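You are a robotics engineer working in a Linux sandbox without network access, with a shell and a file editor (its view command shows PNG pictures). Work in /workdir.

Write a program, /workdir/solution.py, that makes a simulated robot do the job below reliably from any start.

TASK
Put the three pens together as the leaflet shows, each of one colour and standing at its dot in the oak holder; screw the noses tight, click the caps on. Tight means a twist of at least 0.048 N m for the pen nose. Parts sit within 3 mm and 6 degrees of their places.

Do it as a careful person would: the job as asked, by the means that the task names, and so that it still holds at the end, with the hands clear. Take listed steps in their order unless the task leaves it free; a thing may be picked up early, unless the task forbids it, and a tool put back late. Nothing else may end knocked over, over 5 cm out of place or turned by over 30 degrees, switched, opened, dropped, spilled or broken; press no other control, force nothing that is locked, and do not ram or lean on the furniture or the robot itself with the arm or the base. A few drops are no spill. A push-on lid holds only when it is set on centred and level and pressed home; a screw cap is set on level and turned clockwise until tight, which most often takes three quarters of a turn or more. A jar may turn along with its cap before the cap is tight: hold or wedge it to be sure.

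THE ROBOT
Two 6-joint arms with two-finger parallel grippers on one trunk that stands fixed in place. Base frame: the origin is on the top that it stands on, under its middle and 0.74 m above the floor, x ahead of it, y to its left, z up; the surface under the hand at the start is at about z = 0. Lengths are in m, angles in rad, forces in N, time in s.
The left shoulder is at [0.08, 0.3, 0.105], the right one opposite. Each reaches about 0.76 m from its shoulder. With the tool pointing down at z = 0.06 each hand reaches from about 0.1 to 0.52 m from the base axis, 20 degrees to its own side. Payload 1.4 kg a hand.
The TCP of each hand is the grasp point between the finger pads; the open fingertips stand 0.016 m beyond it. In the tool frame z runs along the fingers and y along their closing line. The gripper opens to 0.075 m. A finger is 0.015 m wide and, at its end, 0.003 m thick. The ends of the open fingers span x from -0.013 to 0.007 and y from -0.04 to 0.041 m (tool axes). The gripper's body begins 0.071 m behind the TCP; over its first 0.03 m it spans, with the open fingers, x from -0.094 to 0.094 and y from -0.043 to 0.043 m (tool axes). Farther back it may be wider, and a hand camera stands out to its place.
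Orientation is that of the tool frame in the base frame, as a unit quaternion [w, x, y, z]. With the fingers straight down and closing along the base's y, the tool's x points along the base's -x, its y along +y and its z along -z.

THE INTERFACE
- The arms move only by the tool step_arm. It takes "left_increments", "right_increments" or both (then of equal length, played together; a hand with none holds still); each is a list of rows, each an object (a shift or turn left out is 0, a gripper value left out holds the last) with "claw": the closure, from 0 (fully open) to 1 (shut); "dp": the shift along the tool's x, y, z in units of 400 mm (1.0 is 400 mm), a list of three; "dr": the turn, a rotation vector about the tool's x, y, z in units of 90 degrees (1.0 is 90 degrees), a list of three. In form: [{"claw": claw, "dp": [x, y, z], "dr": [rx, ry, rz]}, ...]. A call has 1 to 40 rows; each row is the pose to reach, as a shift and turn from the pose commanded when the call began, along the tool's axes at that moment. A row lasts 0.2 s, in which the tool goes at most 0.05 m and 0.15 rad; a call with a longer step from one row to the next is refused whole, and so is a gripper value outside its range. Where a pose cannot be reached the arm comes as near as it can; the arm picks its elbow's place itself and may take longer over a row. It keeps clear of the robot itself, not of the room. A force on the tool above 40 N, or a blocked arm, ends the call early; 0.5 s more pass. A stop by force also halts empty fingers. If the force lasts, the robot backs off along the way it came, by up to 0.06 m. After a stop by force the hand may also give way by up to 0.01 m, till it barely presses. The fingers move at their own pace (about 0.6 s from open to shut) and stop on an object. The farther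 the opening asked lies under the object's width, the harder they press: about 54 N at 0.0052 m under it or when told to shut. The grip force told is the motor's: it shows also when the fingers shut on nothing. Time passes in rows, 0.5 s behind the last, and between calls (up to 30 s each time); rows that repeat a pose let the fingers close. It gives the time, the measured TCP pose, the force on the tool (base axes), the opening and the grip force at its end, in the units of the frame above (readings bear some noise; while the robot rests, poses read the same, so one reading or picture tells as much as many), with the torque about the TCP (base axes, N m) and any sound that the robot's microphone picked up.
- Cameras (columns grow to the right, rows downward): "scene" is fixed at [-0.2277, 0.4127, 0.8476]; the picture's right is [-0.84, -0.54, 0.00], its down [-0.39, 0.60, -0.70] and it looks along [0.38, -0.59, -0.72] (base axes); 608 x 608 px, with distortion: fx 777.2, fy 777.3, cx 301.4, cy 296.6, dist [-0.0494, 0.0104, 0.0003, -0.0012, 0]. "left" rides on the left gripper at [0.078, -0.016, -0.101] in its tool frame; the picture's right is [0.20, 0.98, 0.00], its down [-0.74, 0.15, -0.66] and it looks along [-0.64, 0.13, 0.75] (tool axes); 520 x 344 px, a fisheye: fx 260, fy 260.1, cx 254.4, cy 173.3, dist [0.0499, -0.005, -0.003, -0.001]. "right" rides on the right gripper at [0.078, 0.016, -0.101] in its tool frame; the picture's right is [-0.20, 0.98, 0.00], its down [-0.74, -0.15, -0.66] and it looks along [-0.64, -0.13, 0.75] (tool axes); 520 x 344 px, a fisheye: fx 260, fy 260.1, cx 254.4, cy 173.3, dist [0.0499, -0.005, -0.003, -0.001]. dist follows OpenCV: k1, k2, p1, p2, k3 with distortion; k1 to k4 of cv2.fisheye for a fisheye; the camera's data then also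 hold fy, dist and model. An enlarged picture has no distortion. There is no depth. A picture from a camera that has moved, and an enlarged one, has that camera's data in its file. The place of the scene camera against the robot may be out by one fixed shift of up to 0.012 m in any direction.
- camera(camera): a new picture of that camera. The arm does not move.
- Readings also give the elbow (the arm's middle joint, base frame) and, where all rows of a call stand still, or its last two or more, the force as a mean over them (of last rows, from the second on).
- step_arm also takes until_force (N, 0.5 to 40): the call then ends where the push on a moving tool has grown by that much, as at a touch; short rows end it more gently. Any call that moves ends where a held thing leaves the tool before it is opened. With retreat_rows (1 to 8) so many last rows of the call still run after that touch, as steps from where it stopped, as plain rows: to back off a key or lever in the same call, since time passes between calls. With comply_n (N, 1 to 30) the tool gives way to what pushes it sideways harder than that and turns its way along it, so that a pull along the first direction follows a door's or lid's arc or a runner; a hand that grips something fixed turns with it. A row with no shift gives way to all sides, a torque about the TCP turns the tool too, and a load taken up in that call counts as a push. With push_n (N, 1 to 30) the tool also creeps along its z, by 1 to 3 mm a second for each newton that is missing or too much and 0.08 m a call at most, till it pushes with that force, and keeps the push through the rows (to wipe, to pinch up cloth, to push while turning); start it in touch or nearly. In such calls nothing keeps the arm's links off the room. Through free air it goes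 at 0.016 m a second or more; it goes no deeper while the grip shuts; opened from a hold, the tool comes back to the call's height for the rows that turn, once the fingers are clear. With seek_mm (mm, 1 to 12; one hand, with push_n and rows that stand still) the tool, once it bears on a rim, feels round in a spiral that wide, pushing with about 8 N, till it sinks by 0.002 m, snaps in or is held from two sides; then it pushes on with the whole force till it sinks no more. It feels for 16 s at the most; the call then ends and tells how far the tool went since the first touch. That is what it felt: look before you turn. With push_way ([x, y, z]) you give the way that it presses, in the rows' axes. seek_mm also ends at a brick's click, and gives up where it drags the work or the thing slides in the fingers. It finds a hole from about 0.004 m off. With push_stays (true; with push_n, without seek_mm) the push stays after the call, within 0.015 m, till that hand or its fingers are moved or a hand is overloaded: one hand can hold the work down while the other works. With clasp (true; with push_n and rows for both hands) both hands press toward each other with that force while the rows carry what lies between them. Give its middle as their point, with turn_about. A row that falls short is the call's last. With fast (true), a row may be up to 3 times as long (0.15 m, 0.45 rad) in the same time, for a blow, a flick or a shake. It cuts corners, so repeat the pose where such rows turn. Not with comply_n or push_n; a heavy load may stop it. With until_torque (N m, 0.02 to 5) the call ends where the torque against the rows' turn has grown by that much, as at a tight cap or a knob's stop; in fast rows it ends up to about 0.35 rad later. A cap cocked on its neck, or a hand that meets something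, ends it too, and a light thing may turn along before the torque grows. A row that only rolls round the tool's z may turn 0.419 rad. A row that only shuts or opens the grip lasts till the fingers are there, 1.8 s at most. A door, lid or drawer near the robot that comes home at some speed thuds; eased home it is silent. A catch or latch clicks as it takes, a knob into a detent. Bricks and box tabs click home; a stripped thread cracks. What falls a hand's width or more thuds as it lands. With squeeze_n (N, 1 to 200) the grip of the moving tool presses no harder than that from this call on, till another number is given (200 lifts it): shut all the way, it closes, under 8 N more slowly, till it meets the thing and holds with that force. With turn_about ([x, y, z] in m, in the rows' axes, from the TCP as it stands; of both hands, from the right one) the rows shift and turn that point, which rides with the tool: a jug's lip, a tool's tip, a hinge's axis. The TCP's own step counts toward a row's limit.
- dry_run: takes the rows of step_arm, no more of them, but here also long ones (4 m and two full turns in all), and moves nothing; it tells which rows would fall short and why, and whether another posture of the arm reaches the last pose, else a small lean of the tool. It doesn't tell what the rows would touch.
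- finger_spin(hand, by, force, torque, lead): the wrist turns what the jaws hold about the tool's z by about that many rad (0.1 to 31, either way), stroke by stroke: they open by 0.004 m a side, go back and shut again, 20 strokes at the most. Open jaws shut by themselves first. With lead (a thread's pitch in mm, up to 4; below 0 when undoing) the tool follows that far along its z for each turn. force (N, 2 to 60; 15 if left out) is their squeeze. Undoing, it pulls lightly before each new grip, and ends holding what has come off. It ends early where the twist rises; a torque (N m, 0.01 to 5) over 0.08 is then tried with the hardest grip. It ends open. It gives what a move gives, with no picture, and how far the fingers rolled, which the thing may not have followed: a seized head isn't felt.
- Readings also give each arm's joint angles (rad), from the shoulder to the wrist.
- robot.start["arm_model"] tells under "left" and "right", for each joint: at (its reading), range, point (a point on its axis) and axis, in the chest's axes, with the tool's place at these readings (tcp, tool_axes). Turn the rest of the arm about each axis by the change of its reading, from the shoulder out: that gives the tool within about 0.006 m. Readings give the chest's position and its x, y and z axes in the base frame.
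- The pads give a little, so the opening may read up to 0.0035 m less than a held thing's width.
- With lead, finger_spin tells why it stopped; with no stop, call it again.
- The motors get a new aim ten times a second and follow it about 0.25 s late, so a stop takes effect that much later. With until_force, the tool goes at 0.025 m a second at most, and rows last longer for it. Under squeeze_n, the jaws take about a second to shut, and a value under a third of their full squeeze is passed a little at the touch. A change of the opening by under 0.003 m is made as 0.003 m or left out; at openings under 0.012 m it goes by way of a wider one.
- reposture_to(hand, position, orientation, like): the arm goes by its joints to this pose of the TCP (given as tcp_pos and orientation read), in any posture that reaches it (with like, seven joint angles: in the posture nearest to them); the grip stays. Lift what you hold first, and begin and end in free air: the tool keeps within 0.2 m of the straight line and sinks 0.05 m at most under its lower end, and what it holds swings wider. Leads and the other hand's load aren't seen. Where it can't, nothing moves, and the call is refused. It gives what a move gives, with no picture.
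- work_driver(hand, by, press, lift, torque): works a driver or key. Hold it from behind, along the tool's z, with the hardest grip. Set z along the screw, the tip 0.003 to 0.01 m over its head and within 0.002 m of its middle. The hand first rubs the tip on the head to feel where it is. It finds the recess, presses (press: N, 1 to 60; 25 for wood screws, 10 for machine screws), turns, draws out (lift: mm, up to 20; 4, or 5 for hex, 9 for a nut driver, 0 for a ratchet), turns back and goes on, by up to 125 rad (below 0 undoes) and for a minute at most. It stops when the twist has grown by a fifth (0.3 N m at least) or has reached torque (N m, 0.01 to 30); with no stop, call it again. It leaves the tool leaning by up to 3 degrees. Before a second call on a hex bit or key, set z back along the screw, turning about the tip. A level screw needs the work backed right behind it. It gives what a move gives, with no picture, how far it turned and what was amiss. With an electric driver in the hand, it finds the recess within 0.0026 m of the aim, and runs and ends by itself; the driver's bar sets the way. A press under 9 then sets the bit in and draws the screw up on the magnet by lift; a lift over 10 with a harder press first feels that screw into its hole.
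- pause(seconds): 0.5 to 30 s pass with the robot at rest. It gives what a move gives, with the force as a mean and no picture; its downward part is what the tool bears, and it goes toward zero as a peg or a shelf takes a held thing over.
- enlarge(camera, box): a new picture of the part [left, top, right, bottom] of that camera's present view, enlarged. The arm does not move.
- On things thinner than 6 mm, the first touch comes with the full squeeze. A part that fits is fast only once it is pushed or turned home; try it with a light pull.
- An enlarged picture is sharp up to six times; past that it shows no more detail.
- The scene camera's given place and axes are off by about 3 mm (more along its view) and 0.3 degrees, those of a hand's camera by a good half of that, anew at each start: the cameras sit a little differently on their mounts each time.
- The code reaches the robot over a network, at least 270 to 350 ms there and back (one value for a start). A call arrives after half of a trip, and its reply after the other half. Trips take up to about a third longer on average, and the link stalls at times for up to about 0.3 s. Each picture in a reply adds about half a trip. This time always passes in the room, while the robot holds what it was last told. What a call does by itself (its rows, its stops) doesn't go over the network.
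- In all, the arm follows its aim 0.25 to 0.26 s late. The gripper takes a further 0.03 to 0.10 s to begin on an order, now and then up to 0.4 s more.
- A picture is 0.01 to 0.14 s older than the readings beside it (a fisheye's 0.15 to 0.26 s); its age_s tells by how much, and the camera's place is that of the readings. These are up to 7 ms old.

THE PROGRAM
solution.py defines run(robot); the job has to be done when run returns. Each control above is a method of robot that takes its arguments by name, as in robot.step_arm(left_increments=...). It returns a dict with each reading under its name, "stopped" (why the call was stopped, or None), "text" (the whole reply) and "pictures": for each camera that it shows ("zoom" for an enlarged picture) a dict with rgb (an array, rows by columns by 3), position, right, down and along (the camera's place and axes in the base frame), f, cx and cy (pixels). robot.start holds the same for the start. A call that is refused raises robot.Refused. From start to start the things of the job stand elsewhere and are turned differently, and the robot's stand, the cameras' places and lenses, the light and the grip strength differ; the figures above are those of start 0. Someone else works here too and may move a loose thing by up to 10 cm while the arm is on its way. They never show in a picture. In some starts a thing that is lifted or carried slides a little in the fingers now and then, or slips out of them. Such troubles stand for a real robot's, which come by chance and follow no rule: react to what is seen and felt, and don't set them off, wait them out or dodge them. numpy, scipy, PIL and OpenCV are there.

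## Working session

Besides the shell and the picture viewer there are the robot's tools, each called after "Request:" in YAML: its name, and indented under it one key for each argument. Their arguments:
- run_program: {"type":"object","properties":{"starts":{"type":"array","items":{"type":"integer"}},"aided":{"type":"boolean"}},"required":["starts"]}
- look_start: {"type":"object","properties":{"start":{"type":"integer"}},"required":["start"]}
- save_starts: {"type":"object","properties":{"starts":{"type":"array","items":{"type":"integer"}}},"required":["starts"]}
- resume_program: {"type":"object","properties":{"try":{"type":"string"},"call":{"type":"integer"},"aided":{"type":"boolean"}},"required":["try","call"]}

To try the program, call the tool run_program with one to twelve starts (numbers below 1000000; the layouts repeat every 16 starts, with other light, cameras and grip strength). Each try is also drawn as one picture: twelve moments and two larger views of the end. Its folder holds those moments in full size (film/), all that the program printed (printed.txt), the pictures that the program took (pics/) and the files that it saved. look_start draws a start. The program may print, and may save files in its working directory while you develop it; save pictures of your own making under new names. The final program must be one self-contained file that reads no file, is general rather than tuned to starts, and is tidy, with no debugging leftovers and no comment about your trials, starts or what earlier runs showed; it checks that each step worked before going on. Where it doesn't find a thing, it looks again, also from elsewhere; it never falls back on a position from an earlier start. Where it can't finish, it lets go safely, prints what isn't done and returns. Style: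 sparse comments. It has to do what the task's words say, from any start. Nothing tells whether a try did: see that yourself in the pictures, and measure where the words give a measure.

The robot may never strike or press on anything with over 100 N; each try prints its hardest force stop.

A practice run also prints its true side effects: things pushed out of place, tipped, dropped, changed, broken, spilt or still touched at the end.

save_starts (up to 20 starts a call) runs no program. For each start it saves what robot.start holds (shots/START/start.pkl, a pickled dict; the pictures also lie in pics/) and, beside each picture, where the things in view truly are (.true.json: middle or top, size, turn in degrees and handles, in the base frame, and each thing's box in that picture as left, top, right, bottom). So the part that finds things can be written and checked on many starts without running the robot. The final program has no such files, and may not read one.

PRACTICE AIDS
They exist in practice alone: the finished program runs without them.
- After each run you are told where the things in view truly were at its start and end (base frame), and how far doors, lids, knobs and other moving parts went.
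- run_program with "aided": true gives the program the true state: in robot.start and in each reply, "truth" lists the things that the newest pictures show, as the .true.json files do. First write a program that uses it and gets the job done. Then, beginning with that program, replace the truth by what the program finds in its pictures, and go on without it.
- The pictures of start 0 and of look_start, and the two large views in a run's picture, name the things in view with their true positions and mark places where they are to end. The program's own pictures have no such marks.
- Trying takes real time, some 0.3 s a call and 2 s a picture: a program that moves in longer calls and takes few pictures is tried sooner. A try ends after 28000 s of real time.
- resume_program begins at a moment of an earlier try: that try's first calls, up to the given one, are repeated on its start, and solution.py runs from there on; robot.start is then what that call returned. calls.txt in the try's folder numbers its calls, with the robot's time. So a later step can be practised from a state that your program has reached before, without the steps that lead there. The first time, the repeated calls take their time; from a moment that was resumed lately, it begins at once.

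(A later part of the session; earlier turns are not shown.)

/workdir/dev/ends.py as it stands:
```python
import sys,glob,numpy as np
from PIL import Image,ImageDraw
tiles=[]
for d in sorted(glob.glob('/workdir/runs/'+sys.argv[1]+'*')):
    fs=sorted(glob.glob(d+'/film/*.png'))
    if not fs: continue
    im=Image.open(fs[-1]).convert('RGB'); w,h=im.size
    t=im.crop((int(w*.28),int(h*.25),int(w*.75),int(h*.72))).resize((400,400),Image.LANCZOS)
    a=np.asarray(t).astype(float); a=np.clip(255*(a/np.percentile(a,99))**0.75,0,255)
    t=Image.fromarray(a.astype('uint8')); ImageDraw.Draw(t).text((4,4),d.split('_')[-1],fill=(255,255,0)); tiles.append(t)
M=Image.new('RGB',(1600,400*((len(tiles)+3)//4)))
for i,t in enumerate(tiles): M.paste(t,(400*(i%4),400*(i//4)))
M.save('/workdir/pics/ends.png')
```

Request:
run_program:
  starts: [66,7010,68,69,70,71,73,75,77,8015,9002,640000]

```text
start 66: the simulator could not run this start; take another

start 7010: the program ran to its end; ended at 1996 s after 1109 calls; force stops 0; side effects: none; picture: runs/061_start7010/film.png
truly, at the start (base frame, m): pen barrel middle [0.217, 0.075, 0.043], turned -90.0 degrees; pen refill middle [0.153, 0.025, 0.057], turned -90.0 degrees; pen barrel middle [0.217, 0.025, 0.043], turned -90.0 degrees; pen refill middle [0.153, 0.075, 0.057], turned -90.0 degrees; pen barrel middle [0.217, 0.125, 0.043], turned -90.0 degrees; pen refill middle [0.153, 0.125, 0.057], turned -90.0 degrees; pen nose middle [0.153, -0.445, 0.03], turned -90.0 degrees; pen cap middle [0.218, -0.395, 0.042], turned -90.0 degrees; pen nose middle [0.153, -0.345, 0.03], turned -90.0 degrees; pen cap middle [0.218, -0.345, 0.042], turned -90.0 degrees; pen nose middle [0.153, -0.395, 0.03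], turned -90.0 degrees; pen cap middle [0.218, -0.445, 0.042], turned -90.0 degrees; leaflet middle [0.392, -0.194, 0.133], turned -101.0 degrees; magazine file middle [0.475, -0.68, 0.155], turned -92.0 degrees
truly, at the end (base frame, m): pen barrel middle [0.193, -0.095, 0.044], turned -177.0 degrees; pen barrel middle [0.193, -0.16, 0.044], turned -171.0 degrees; pen barrel middle [0.193, -0.225, 0.044], turned -50.0 degrees; pen nose middle [0.193, -0.095, 0.09], turned -67.0 degrees; pen cap middle [0.194, -0.095, 0.105], turned -90.0 degrees; pen nose middle [0.193, -0.16, 0.09], turned -80.0 degrees; pen cap middle [0.194, -0.16, 0.105], turned -89.0 degrees; pen nose middle [0.193, -0.225, 0.09], turned -167.0 degrees; pen cap middle [0.194, -0.225, 0.105], turned -90.0 degrees; leaflet middle [0.392, -0.194, 0.133], turned -101.0 degrees
All three pens are assembled.

start 68: the program ran to its end; ended at 1974 s after 1092 calls; force stops 0; side effects: none; picture: runs/061_start68/film.png
truly, at the start (base frame, m): pen barrel middle [0.217, 0.075, 0.043], turned -90.0 degrees; pen refill middle [0.153, 0.025, 0.057], turned -90.0 degrees; pen barrel middle [0.217, 0.025, 0.043], turned -90.0 degrees; pen refill middle [0.153, 0.075, 0.057], turned -90.0 degrees; pen barrel middle [0.217, 0.125, 0.043], turned -90.0 degrees; pen refill middle [0.153, 0.125, 0.057], turned -90.0 degrees; pen nose middle [0.153, -0.445, 0.03], turned -90.0 degrees; pen cap middle [0.218, -0.395, 0.042], turned -90.0 degrees; pen nose middle [0.153, -0.345, 0.03], turned -90.0 degrees; pen cap middle [0.218, -0.345, 0.042], turned -90.0 degrees; pen nose middle [0.153, -0.395, 0.03], turned -90.0 degrees; pen cap middle [0.218, -0.445, 0.042], turned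 -90.0 degrees; magazine file middle [0.475, -0.68, 0.155], turned -92.0 degrees; leaflet middle [0.428, -0.13, 0.133], turned -107.0 degrees
truly, at the end (base frame, m): pen barrel middle [0.193, -0.095, 0.044], turned 68.0 degrees; pen barrel middle [0.193, -0.16, 0.044], turned 158.0 degrees; pen barrel middle [0.193, -0.225, 0.044], turned 23.0 degrees; pen nose middle [0.193, -0.095, 0.09], turned 179.0 degrees; pen cap middle [0.194, -0.095, 0.105], turned -90.0 degrees; pen nose middle [0.193, -0.16, 0.09], turned -103.0 degrees; pen cap middle [0.194, -0.16, 0.105], turned -89.0 degrees; pen nose middle [0.193, -0.225, 0.09], turned -98.0 degrees; pen cap middle [0.194, -0.225, 0.105], turned -90.0 degrees; leaflet middle [0.428, -0.13, 0.133], turned -107.0 degrees
All three pens are assembled.

start 69: the program ran to its end; ended at 2071 s after 1139 calls; force stops 0; side effects: none; picture: runs/061_start69/film.png
truly, at the start (base frame, m): pen barrel middle [0.217, 0.075, 0.043], turned -90.0 degrees; pen refill middle [0.153, 0.025, 0.057], turned -90.0 degrees; pen barrel middle [0.217, 0.025, 0.043], turned -90.0 degrees; pen refill middle [0.153, 0.075, 0.057], turned -90.0 degrees; pen barrel middle [0.217, 0.125, 0.043], turned -90.0 degrees; pen refill middle [0.153, 0.125, 0.057], turned -90.0 degrees; pen nose middle [0.153, -0.445, 0.03], turned -90.0 degrees; pen cap middle [0.218, -0.395, 0.042], turned -90.0 degrees; pen nose middle [0.153, -0.345, 0.03], turned -90.0 degrees; pen cap middle [0.218, -0.345, 0.042], turned -90.0 degrees; pen nose middle [0.153, -0.395, 0.03], turned -90.0 degrees; pen cap middle [0.218, -0.445, 0.042], turned -90.0 degrees; magazine file middle [0.475, -0.68, 0.155], turned -92.0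 degrees; leaflet middle [0.427, -0.257, 0.133], turned -97.0 degrees
truly, at the end (base frame, m): pen barrel middle [0.193, -0.095, 0.044], turned -22.0 degrees; pen barrel middle [0.193, -0.16, 0.044], turned 39.0 degrees; pen barrel middle [0.193, -0.225, 0.044], turned -22.0 degrees; pen nose middle [0.193, -0.095, 0.09], turned 88.0 degrees; pen cap middle [0.194, -0.095, 0.105], turned -91.0 degrees; pen nose middle [0.193, -0.16, 0.09], turned 130.0 degrees; pen cap middle [0.194, -0.16, 0.105], turned -90.0 degrees; pen nose middle [0.193, -0.225, 0.09], turned -147.0 degrees; pen cap middle [0.194, -0.225, 0.105], turned -90.0 degrees; leaflet middle [0.427, -0.257, 0.133], turned -97.0 degrees
All three pens are assembled.

start 70: the program ran to its end; ended at 2032 s after 1150 calls; force stops 0; side effects: none; picture: runs/061_start70/film.png
truly, at the start (base frame, m): pen barrel middle [0.217, 0.075, 0.043], turned -90.0 degrees; pen refill middle [0.153, 0.025, 0.057], turned -90.0 degrees; pen barrel middle [0.217, 0.025, 0.043], turned -90.0 degrees; pen refill middle [0.153, 0.075, 0.057], turned -90.0 degrees; pen barrel middle [0.217, 0.125, 0.043], turned -90.0 degrees; pen refill middle [0.153, 0.125, 0.057], turned -90.0 degrees; pen nose middle [0.153, -0.445, 0.03], turned -90.0 degrees; pen cap middle [0.218, -0.395, 0.042], turned -90.0 degrees; pen nose middle [0.153, -0.345, 0.03], turned -90.0 degrees; pen cap middle [0.218, -0.345, 0.042], turned -90.0 degrees; pen nose middle [0.153, -0.395, 0.03], turned -90.0 degrees; pen cap middle [0.218, -0.445, 0.042], turned -90.0 degrees; leaflet middle [0.434, -0.062, 0.133], turned -93.0 degrees; magazine file middle [0.475, -0.68, 0.155], turned -92.0 degrees
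truly, at the end (base frame, m): pen barrel middle [0.193, -0.095, 0.044], turned 65.0 degrees; pen barrel middle [0.193, -0.16, 0.044], turned 7.0 degrees; pen barrel middle [0.193, -0.225, 0.044], turned -69.0 degrees; pen nose middle [0.193, -0.095, 0.09], turned -134.0 degrees; pen cap middle [0.194, -0.095, 0.105], turned -90.0 degrees; pen nose middle [0.193, -0.16, 0.09], turned 93.0 degrees; pen cap middle [0.194, -0.16, 0.105], turned -89.0 degrees; pen nose middle [0.193, -0.225, 0.09], turned 162.0 degrees; pen cap middle [0.194, -0.225, 0.105], turned -90.0 degrees; leaflet middle [0.434, -0.062, 0.133], turned -93.0 degrees; magazine file middle [0.475, -0.68, 0.155], turned -92.0 degrees
All three pens are assembled.

start 71: the program ran to its end; ended at 1939 s after 1114 calls; force stops 0; side effects: none; picture: runs/061_start71/film.png
truly, at the start (base frame, m): pen barrel middle [0.217, 0.075, 0.043], turned -90.0 degrees; pen refill middle [0.153, 0.025, 0.057], turned -90.0 degrees; pen barrel middle [0.217, 0.025, 0.043], turned -90.0 degrees; pen refill middle [0.153, 0.075, 0.057], turned -90.0 degrees; pen barrel middle [0.217, 0.125, 0.043], turned -90.0 degrees; pen refill middle [0.153, 0.125, 0.057], turned -90.0 degrees; pen nose middle [0.153, -0.445, 0.03], turned -90.0 degrees; pen cap middle [0.218, -0.395, 0.042], turned -90.0 degrees; pen nose middle [0.153, -0.345, 0.03], turned -90.0 degrees; pen cap middle [0.218, -0.345, 0.042], turned -90.0 degrees; pen nose middle [0.153, -0.395, 0.03], turned -90.0 degrees; pen cap middle [0.218, -0.445, 0.042], turned -90.0 degrees; magazine file middle [0.475, -0.68, 0.155], turned -92.0 degrees; leaflet middle [0.443, -0.219, 0.133], turned -101.0 degrees
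truly, at the end (base frame, m): pen barrel middle [0.193, -0.095, 0.044], turned -17.0 degrees; pen barrel middle [0.193, -0.16, 0.044], turned 133.0 degrees; pen barrel middle [0.193, -0.225, 0.044], turned -23.0 degrees; pen nose middle [0.193, -0.095, 0.09], turned 130.0 degrees; pen cap middle [0.194, -0.095, 0.105], turned -90.0 degrees; pen nose middle [0.193, -0.16, 0.09], turned -137.0 degrees; pen cap middle [0.194, -0.16, 0.105], turned -86.0 degrees; pen nose middle [0.193, -0.225, 0.09], turned -148.0 degrees; pen cap middle [0.194, -0.225, 0.105], turned -90.0 degrees; leaflet middle [0.443, -0.219, 0.133], turned -101.0 degrees; magazine file middle [0.475, -0.68, 0.155], turned -92.0 degrees
All three pens are assembled.

start 73: the program ran to its end; ended at 2381 s after 1379 calls; force stops 0; side effects: none; picture: runs/061_start73/film.png
truly, at the start (base frame, m): pen barrel middle [0.217, 0.075, 0.043], turned -90.0 degrees; pen refill middle [0.153, 0.025, 0.057], turned -90.0 degrees; pen barrel middle [0.217, 0.025, 0.043], turned -90.0 degrees; pen refill middle [0.153, 0.075, 0.057], turned -90.0 degrees; pen barrel middle [0.217, 0.125, 0.043], turned -90.0 degrees; pen refill middle [0.153, 0.125, 0.057], turned -90.0 degrees; pen nose middle [0.153, -0.445, 0.03], turned -90.0 degrees; pen cap middle [0.218, -0.395, 0.042], turned -90.0 degrees; pen nose middle [0.153, -0.345, 0.03], turned -90.0 degrees; pen cap middle [0.218, -0.345, 0.042], turned -90.0 degrees; pen nose middle [0.153, -0.395, 0.03], turned -90.0 degrees; pen cap middle [0.218, -0.445, 0.042], turned -90.0 degrees; leaflet middle [0.475, -0.056, 0.133], turned -97.0 degrees; magazine file middle [0.475, -0.68, 0.155], turned -92.0 degrees
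truly, at the end (base frame, m): pen barrel middle [0.193, -0.095, 0.044], turned 148.0 degrees; pen barrel middle [0.193, -0.16, 0.044], turned 128.0 degrees; pen barrel middle [0.193, -0.225, 0.044], turned -7.0 degrees; pen nose middle [0.193, -0.095, 0.09], turned -112.0 degrees; pen cap middle [0.194, -0.095, 0.105], turned -90.0 degrees; pen nose middle [0.193, -0.16, 0.09], turned -142.0 degrees; pen cap middle [0.194, -0.16, 0.105], turned -89.0 degrees; pen nose middle [0.193, -0.225, 0.09], turned -98.0 degrees; pen cap middle [0.194, -0.225, 0.105], turned -90.0 degrees; leaflet middle [0.475, -0.056, 0.133], turned -97.0 degrees
All three pens are assembled.

start 75: the program ran to its end; ended at 2192 s after 1182 calls; force stops 0; side effects: none; picture: runs/061_start75/film.png
truly, at the start (base frame, m): pen barrel middle [0.217, 0.075, 0.043], turned -90.0 degrees; pen refill middle [0.153, 0.025, 0.057], turned -90.0 degrees; pen barrel middle [0.217, 0.025, 0.043], turned -90.0 degrees; pen refill middle [0.153, 0.075, 0.057], turned -90.0 degrees; pen barrel middle [0.217, 0.125, 0.043], turned -90.0 degrees; pen refill middle [0.153, 0.125, 0.057], turned -90.0 degrees; pen nose middle [0.153, -0.445, 0.03], turned -90.0 degrees; pen cap middle [0.218, -0.395, 0.042], turned -90.0 degrees; pen nose middle [0.153, -0.345, 0.03], turned -90.0 degrees; pen cap middle [0.218, -0.345, 0.042], turned -90.0 degrees; pen nose middle [0.153, -0.395, 0.03], turned -90.0 degrees; pen cap middle [0.218, -0.445, 0.042], turned -90.0 degrees; magazine file middle [0.475, -0.68, 0.155], turned -92.0 degrees; leaflet middle [0.441, -0.272, 0.133], turned -94.0 degrees
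truly, at the end (base frame, m): pen barrel middle [0.193, -0.095, 0.044], turned -125.0 degrees; pen barrel middle [0.193, -0.16, 0.044], turned -42.0 degrees; pen barrel middle [0.193, -0.225, 0.044], turned -112.0 degrees; pen nose middle [0.193, -0.095, 0.09], turned 21.0 degrees; pen cap middle [0.194, -0.095, 0.105], turned -90.0 degrees; pen nose middle [0.193, -0.16, 0.09], turned 48.0 degrees; pen cap middle [0.194, -0.16, 0.105], turned -89.0 degrees; pen nose middle [0.193, -0.225, 0.09], turned 120.0 degrees; pen cap middle [0.194, -0.225, 0.105], turned -89.0 degrees; leaflet middle [0.441, -0.272, 0.133], turned -94.0 degrees
All three pens are assembled.

start 77: the program ran to its end; ended at 2138 s after 1216 calls; force stops 0; side effects: none; picture: runs/061_start77/film.png
truly, at the start (base frame, m): pen barrel middle [0.217, 0.075, 0.043], turned -90.0 degrees; pen refill middle [0.153, 0.025, 0.057], turned -90.0 degrees; pen barrel middle [0.217, 0.025, 0.043], turned -90.0 degrees; pen refill middle [0.153, 0.075, 0.057], turned -90.0 degrees; pen barrel middle [0.217, 0.125, 0.043], turned -90.0 degrees; pen refill middle [0.153, 0.125, 0.057], turned -90.0 degrees; pen nose middle [0.153, -0.445, 0.03], turned -90.0 degrees; pen cap middle [0.218, -0.395, 0.042], turned -90.0 degrees; pen nose middle [0.153, -0.345, 0.03], turned -90.0 degrees; pen cap middle [0.218, -0.345, 0.042], turned -90.0 degrees; pen nose middle [0.153, -0.395, 0.03], turned -90.0 degrees; pen cap middle [0.218, -0.445, 0.042], turned -90.0 degrees; magazine file middle [0.475, -0.68, 0.155], turned -92.0 degrees; leaflet middle [0.458, -0.135, 0.133], turned -86.0 degrees
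truly, at the end (base frame, m): pen barrel middle [0.193, -0.095, 0.044], turned 75.0 degrees; pen barrel middle [0.193, -0.16, 0.044], turned 145.0 degrees; pen barrel middle [0.193, -0.225, 0.044], turned 38.0 degrees; pen nose middle [0.193, -0.095, 0.09], turned -156.0 degrees; pen cap middle [0.194, -0.095, 0.105], turned -90.0 degrees; pen nose middle [0.193, -0.16, 0.09], turned -87.0 degrees; pen cap middle [0.194, -0.16, 0.105], turned -88.0 degrees; pen nose middle [0.193, -0.225, 0.09], turned -91.0 degrees; pen cap middle [0.194, -0.225, 0.105], turned -90.0 degrees; leaflet middle [0.458, -0.135, 0.133], turned -86.0 degrees
All three pens are assembled.

start 8015: the program ran to its end; ended at 2093 s after 1151 calls; force stops 0; side effects: none; picture: runs/061_start8015/film.png
truly, at the start (base frame, m): pen barrel middle [0.217, 0.075, 0.043], turned -90.0 degrees; pen refill middle [0.153, 0.025, 0.057], turned -90.0 degrees; pen barrel middle [0.217, 0.025, 0.043], turned -90.0 degrees; pen refill middle [0.153, 0.075, 0.057], turned -90.0 degrees; pen barrel middle [0.217, 0.125, 0.043], turned -90.0 degrees; pen refill middle [0.153, 0.125, 0.057], turned -90.0 degrees; pen nose middle [0.153, -0.445, 0.03], turned -90.0 degrees; pen cap middle [0.218, -0.395, 0.042], turned -90.0 degrees; pen nose middle [0.153, -0.345, 0.03], turned -90.0 degrees; pen cap middle [0.218, -0.345, 0.042], turned -90.0 degrees; pen nose middle [0.153, -0.395, 0.03], turned -90.0 degrees; pen cap middle [0.218, -0.445, 0.042], turned -90.0 degrees; magazine file middle [0.475, -0.68, 0.155], turned -92.0 degrees; leaflet middle [0.476, -0.234, 0.133], turned -87.0 degrees
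truly, at the end (base frame, m): pen barrel middle [0.193, -0.095, 0.044], turned 112.0 degrees; pen barrel middle [0.194, -0.16, 0.044], turned -163.0 degrees; pen barrel middle [0.193, -0.225, 0.044], turned -81.0 degrees; pen nose middle [0.193, -0.095, 0.09], turned -140.0 degrees; pen cap middle [0.194, -0.095, 0.105], turned -90.0 degrees; pen nose middle [0.194, -0.16, 0.09], turned -62.0 degrees; pen cap middle [0.194, -0.16, 0.105], turned -89.0 degrees; pen nose middle [0.193, -0.225, 0.09], turned 165.0 degrees; pen cap middle [0.194, -0.225, 0.105], turned -89.0 degrees; leaflet middle [0.476, -0.234, 0.133], turned -87.0 degrees; magazine file middle [0.475, -0.68, 0.155], turned -92.0 degrees
All three pens are assembled.

start 9002: the program ran to its end; ended at 2187 s after 1244 calls; force stops 0; side effects: none; picture: runs/061_start9002/film.png
truly, at the start (base frame, m): pen barrel middle [0.217, 0.075, 0.043], turned -90.0 degrees; pen refill middle [0.153, 0.025, 0.057], turned -90.0 degrees; pen barrel middle [0.217, 0.025, 0.043], turned -90.0 degrees; pen refill middle [0.153, 0.075, 0.057], turned -90.0 degrees; pen barrel middle [0.217, 0.125, 0.043], turned -90.0 degrees; pen refill middle [0.153, 0.125, 0.057], turned -90.0 degrees; pen nose middle [0.153, -0.445, 0.03], turned -90.0 degrees; pen cap middle [0.218, -0.395, 0.042], turned -90.0 degrees; pen nose middle [0.153, -0.345, 0.03], turned -90.0 degrees; pen cap middle [0.218, -0.345, 0.042], turned -90.0 degrees; pen nose middle [0.153, -0.395, 0.03], turned -90.0 degrees; pen cap middle [0.218, -0.445, 0.042], turned -90.0 degrees; magazine file middle [0.475, -0.68, 0.155], turned -92.0 degrees; leaflet middle [0.351, -0.049, 0.133], turned -86.0 degrees
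truly, at the end (base frame, m): pen barrel middle [0.193, -0.095, 0.044], turned 59.0 degrees; pen barrel middle [0.193, -0.16, 0.044], turned 124.0 degrees; pen barrel middle [0.193, -0.225, 0.044], turned -69.0 degrees; pen nose middle [0.193, -0.095, 0.09], turned -178.0 degrees; pen cap middle [0.194, -0.095, 0.105], turned -90.0 degrees; pen nose middle [0.193, -0.16, 0.09], turned -142.0 degrees; pen cap middle [0.194, -0.16, 0.105], turned -90.0 degrees; pen nose middle [0.193, -0.225, 0.09], turned 169.0 degrees; pen cap middle [0.194, -0.225, 0.105], turned -89.0 degrees; leaflet middle [0.351, -0.049, 0.133], turned -86.0 degrees; magazine file middle [0.475, -0.68, 0.155], turned -92.0 degrees
All three pens are assembled.

start 640000: the program ran to its end; ended at 2101 s after 1120 calls; force stops 0; side effects: none; picture: runs/061_start640000/film.png
truly, at the start (base frame, m): pen barrel middle [0.217, 0.075, 0.043], turned -90.0 degrees; pen refill middle [0.153, 0.025, 0.057], turned -90.0 degrees; pen barrel middle [0.217, 0.025, 0.043], turned -90.0 degrees; pen refill middle [0.153, 0.075, 0.057], turned -90.0 degrees; pen barrel middle [0.217, 0.125, 0.043], turned -90.0 degrees; pen refill middle [0.153, 0.125, 0.057], turned -90.0 degrees; pen nose middle [0.153, -0.445, 0.03], turned -90.0 degrees; pen cap middle [0.218, -0.395, 0.042], turned -90.0 degrees; pen nose middle [0.153, -0.345, 0.03], turned -90.0 degrees; pen cap middle [0.218, -0.345, 0.042], turned -90.0 degrees; pen nose middle [0.153, -0.395, 0.03], turned -90.0 degrees; pen cap middle [0.218, -0.445, 0.042], turned -90.0 degrees; leaflet middle [0.341, -0.048, 0.133], turned -89.0 degrees; magazine file middle [0.475, -0.68, 0.155], turned -92.0 degrees
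truly, at the end (base frame, m): pen barrel middle [0.193, -0.094, 0.044], turned 74.0 degrees; pen barrel middle [0.193, -0.16, 0.044], turned 82.0 degrees; pen barrel middle [0.193, -0.225, 0.044], turned -68.0 degrees; pen nose middle [0.193, -0.094, 0.09], turned -177.0 degrees; pen cap middle [0.194, -0.094, 0.105], turned -90.0 degrees; pen nose middle [0.193, -0.16, 0.09], turned -173.0 degrees; pen cap middle [0.194, -0.16, 0.105], turned -86.0 degrees; pen nose middle [0.193, -0.225, 0.09], turned 173.0 degrees; pen cap middle [0.194, -0.225, 0.105], turned -90.0 degrees; leaflet middle [0.341, -0.048, 0.133], turned -89.0 degrees; magazine file middle [0.475, -0.68, 0.155], turned -92.0 degrees
All three pens are assembled.
```

```bash
cd /workdir && python3 dev/ends.py 061; md5sum solution.py runs/061_start68/solution.py; grep -c Trouble runs/05[67]_*/printed.txt runs/061_*/printed.txt | grep -v ':0'; grep -nE '\bopen\(|pickle|truth|imread|imwrite' solution.py
```

```text
4ed5b01a290e8cac158ebc90af2b9e51  solution.py
4ed5b01a290e8cac158ebc90af2b9e51  runs/061_start68/solution.py
```

View /workdir/pics/ends.png

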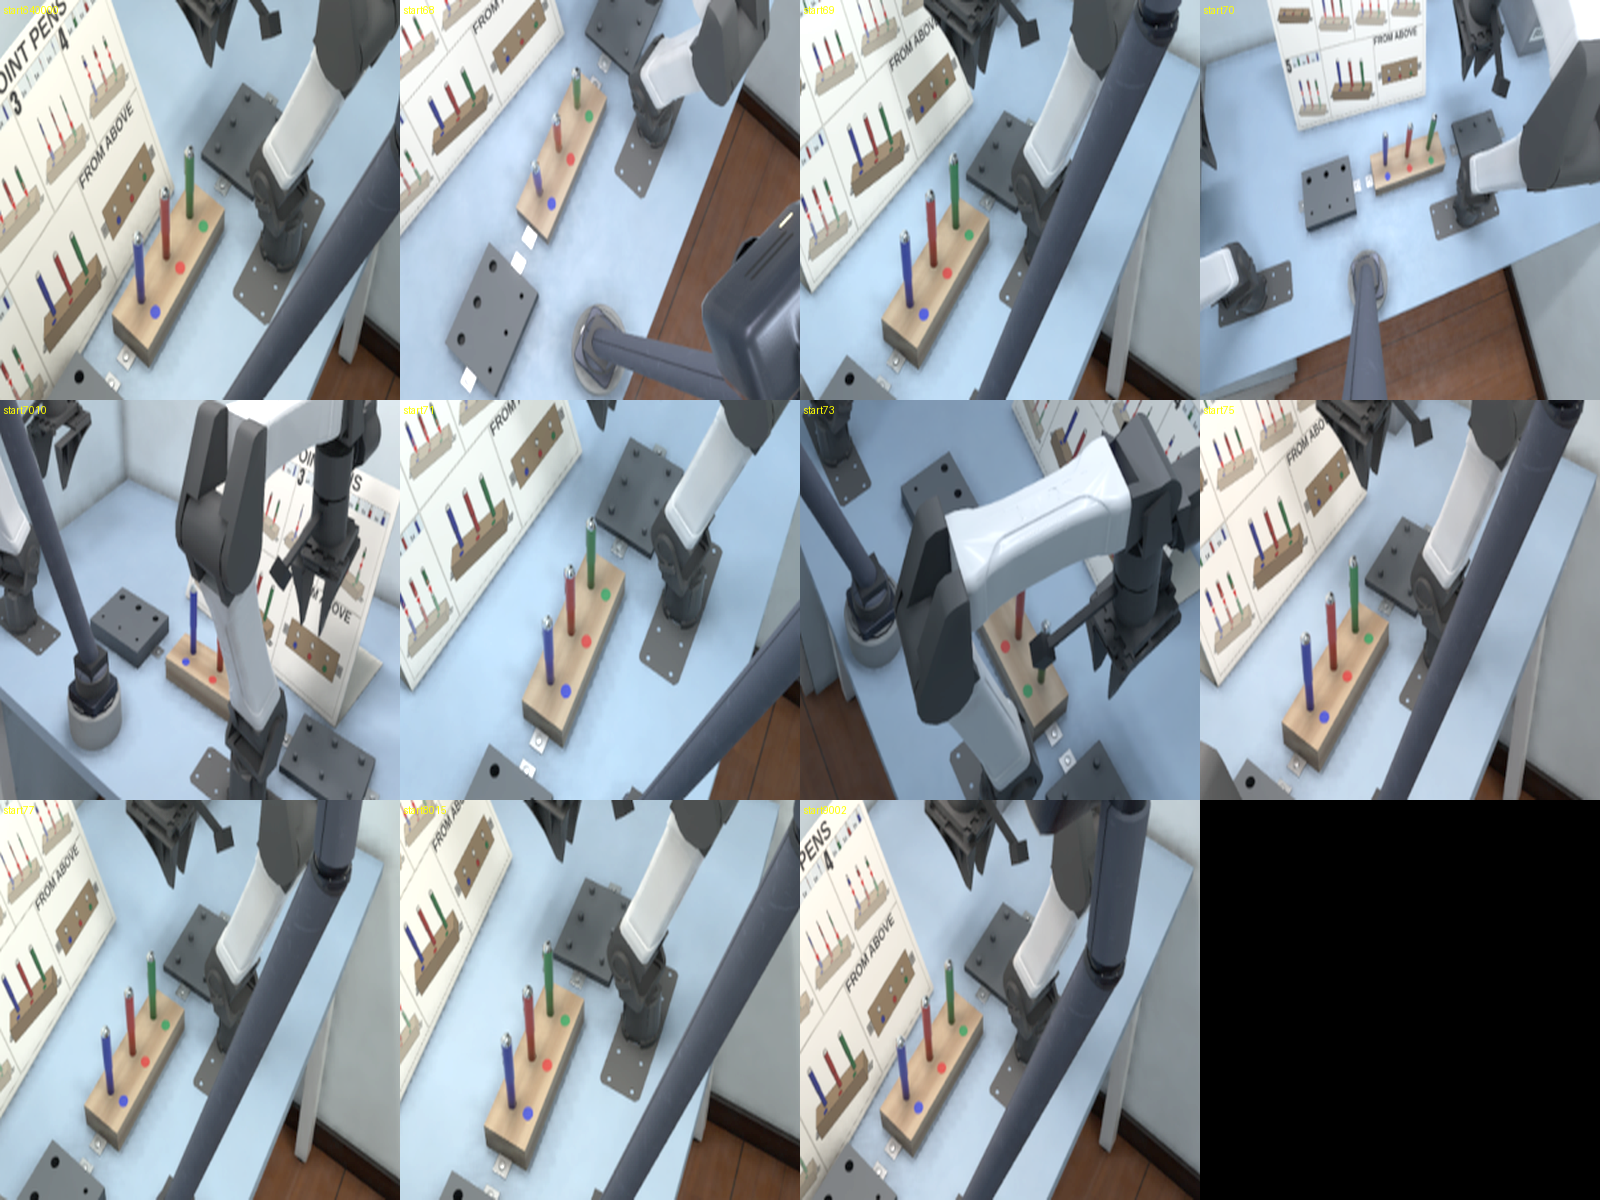

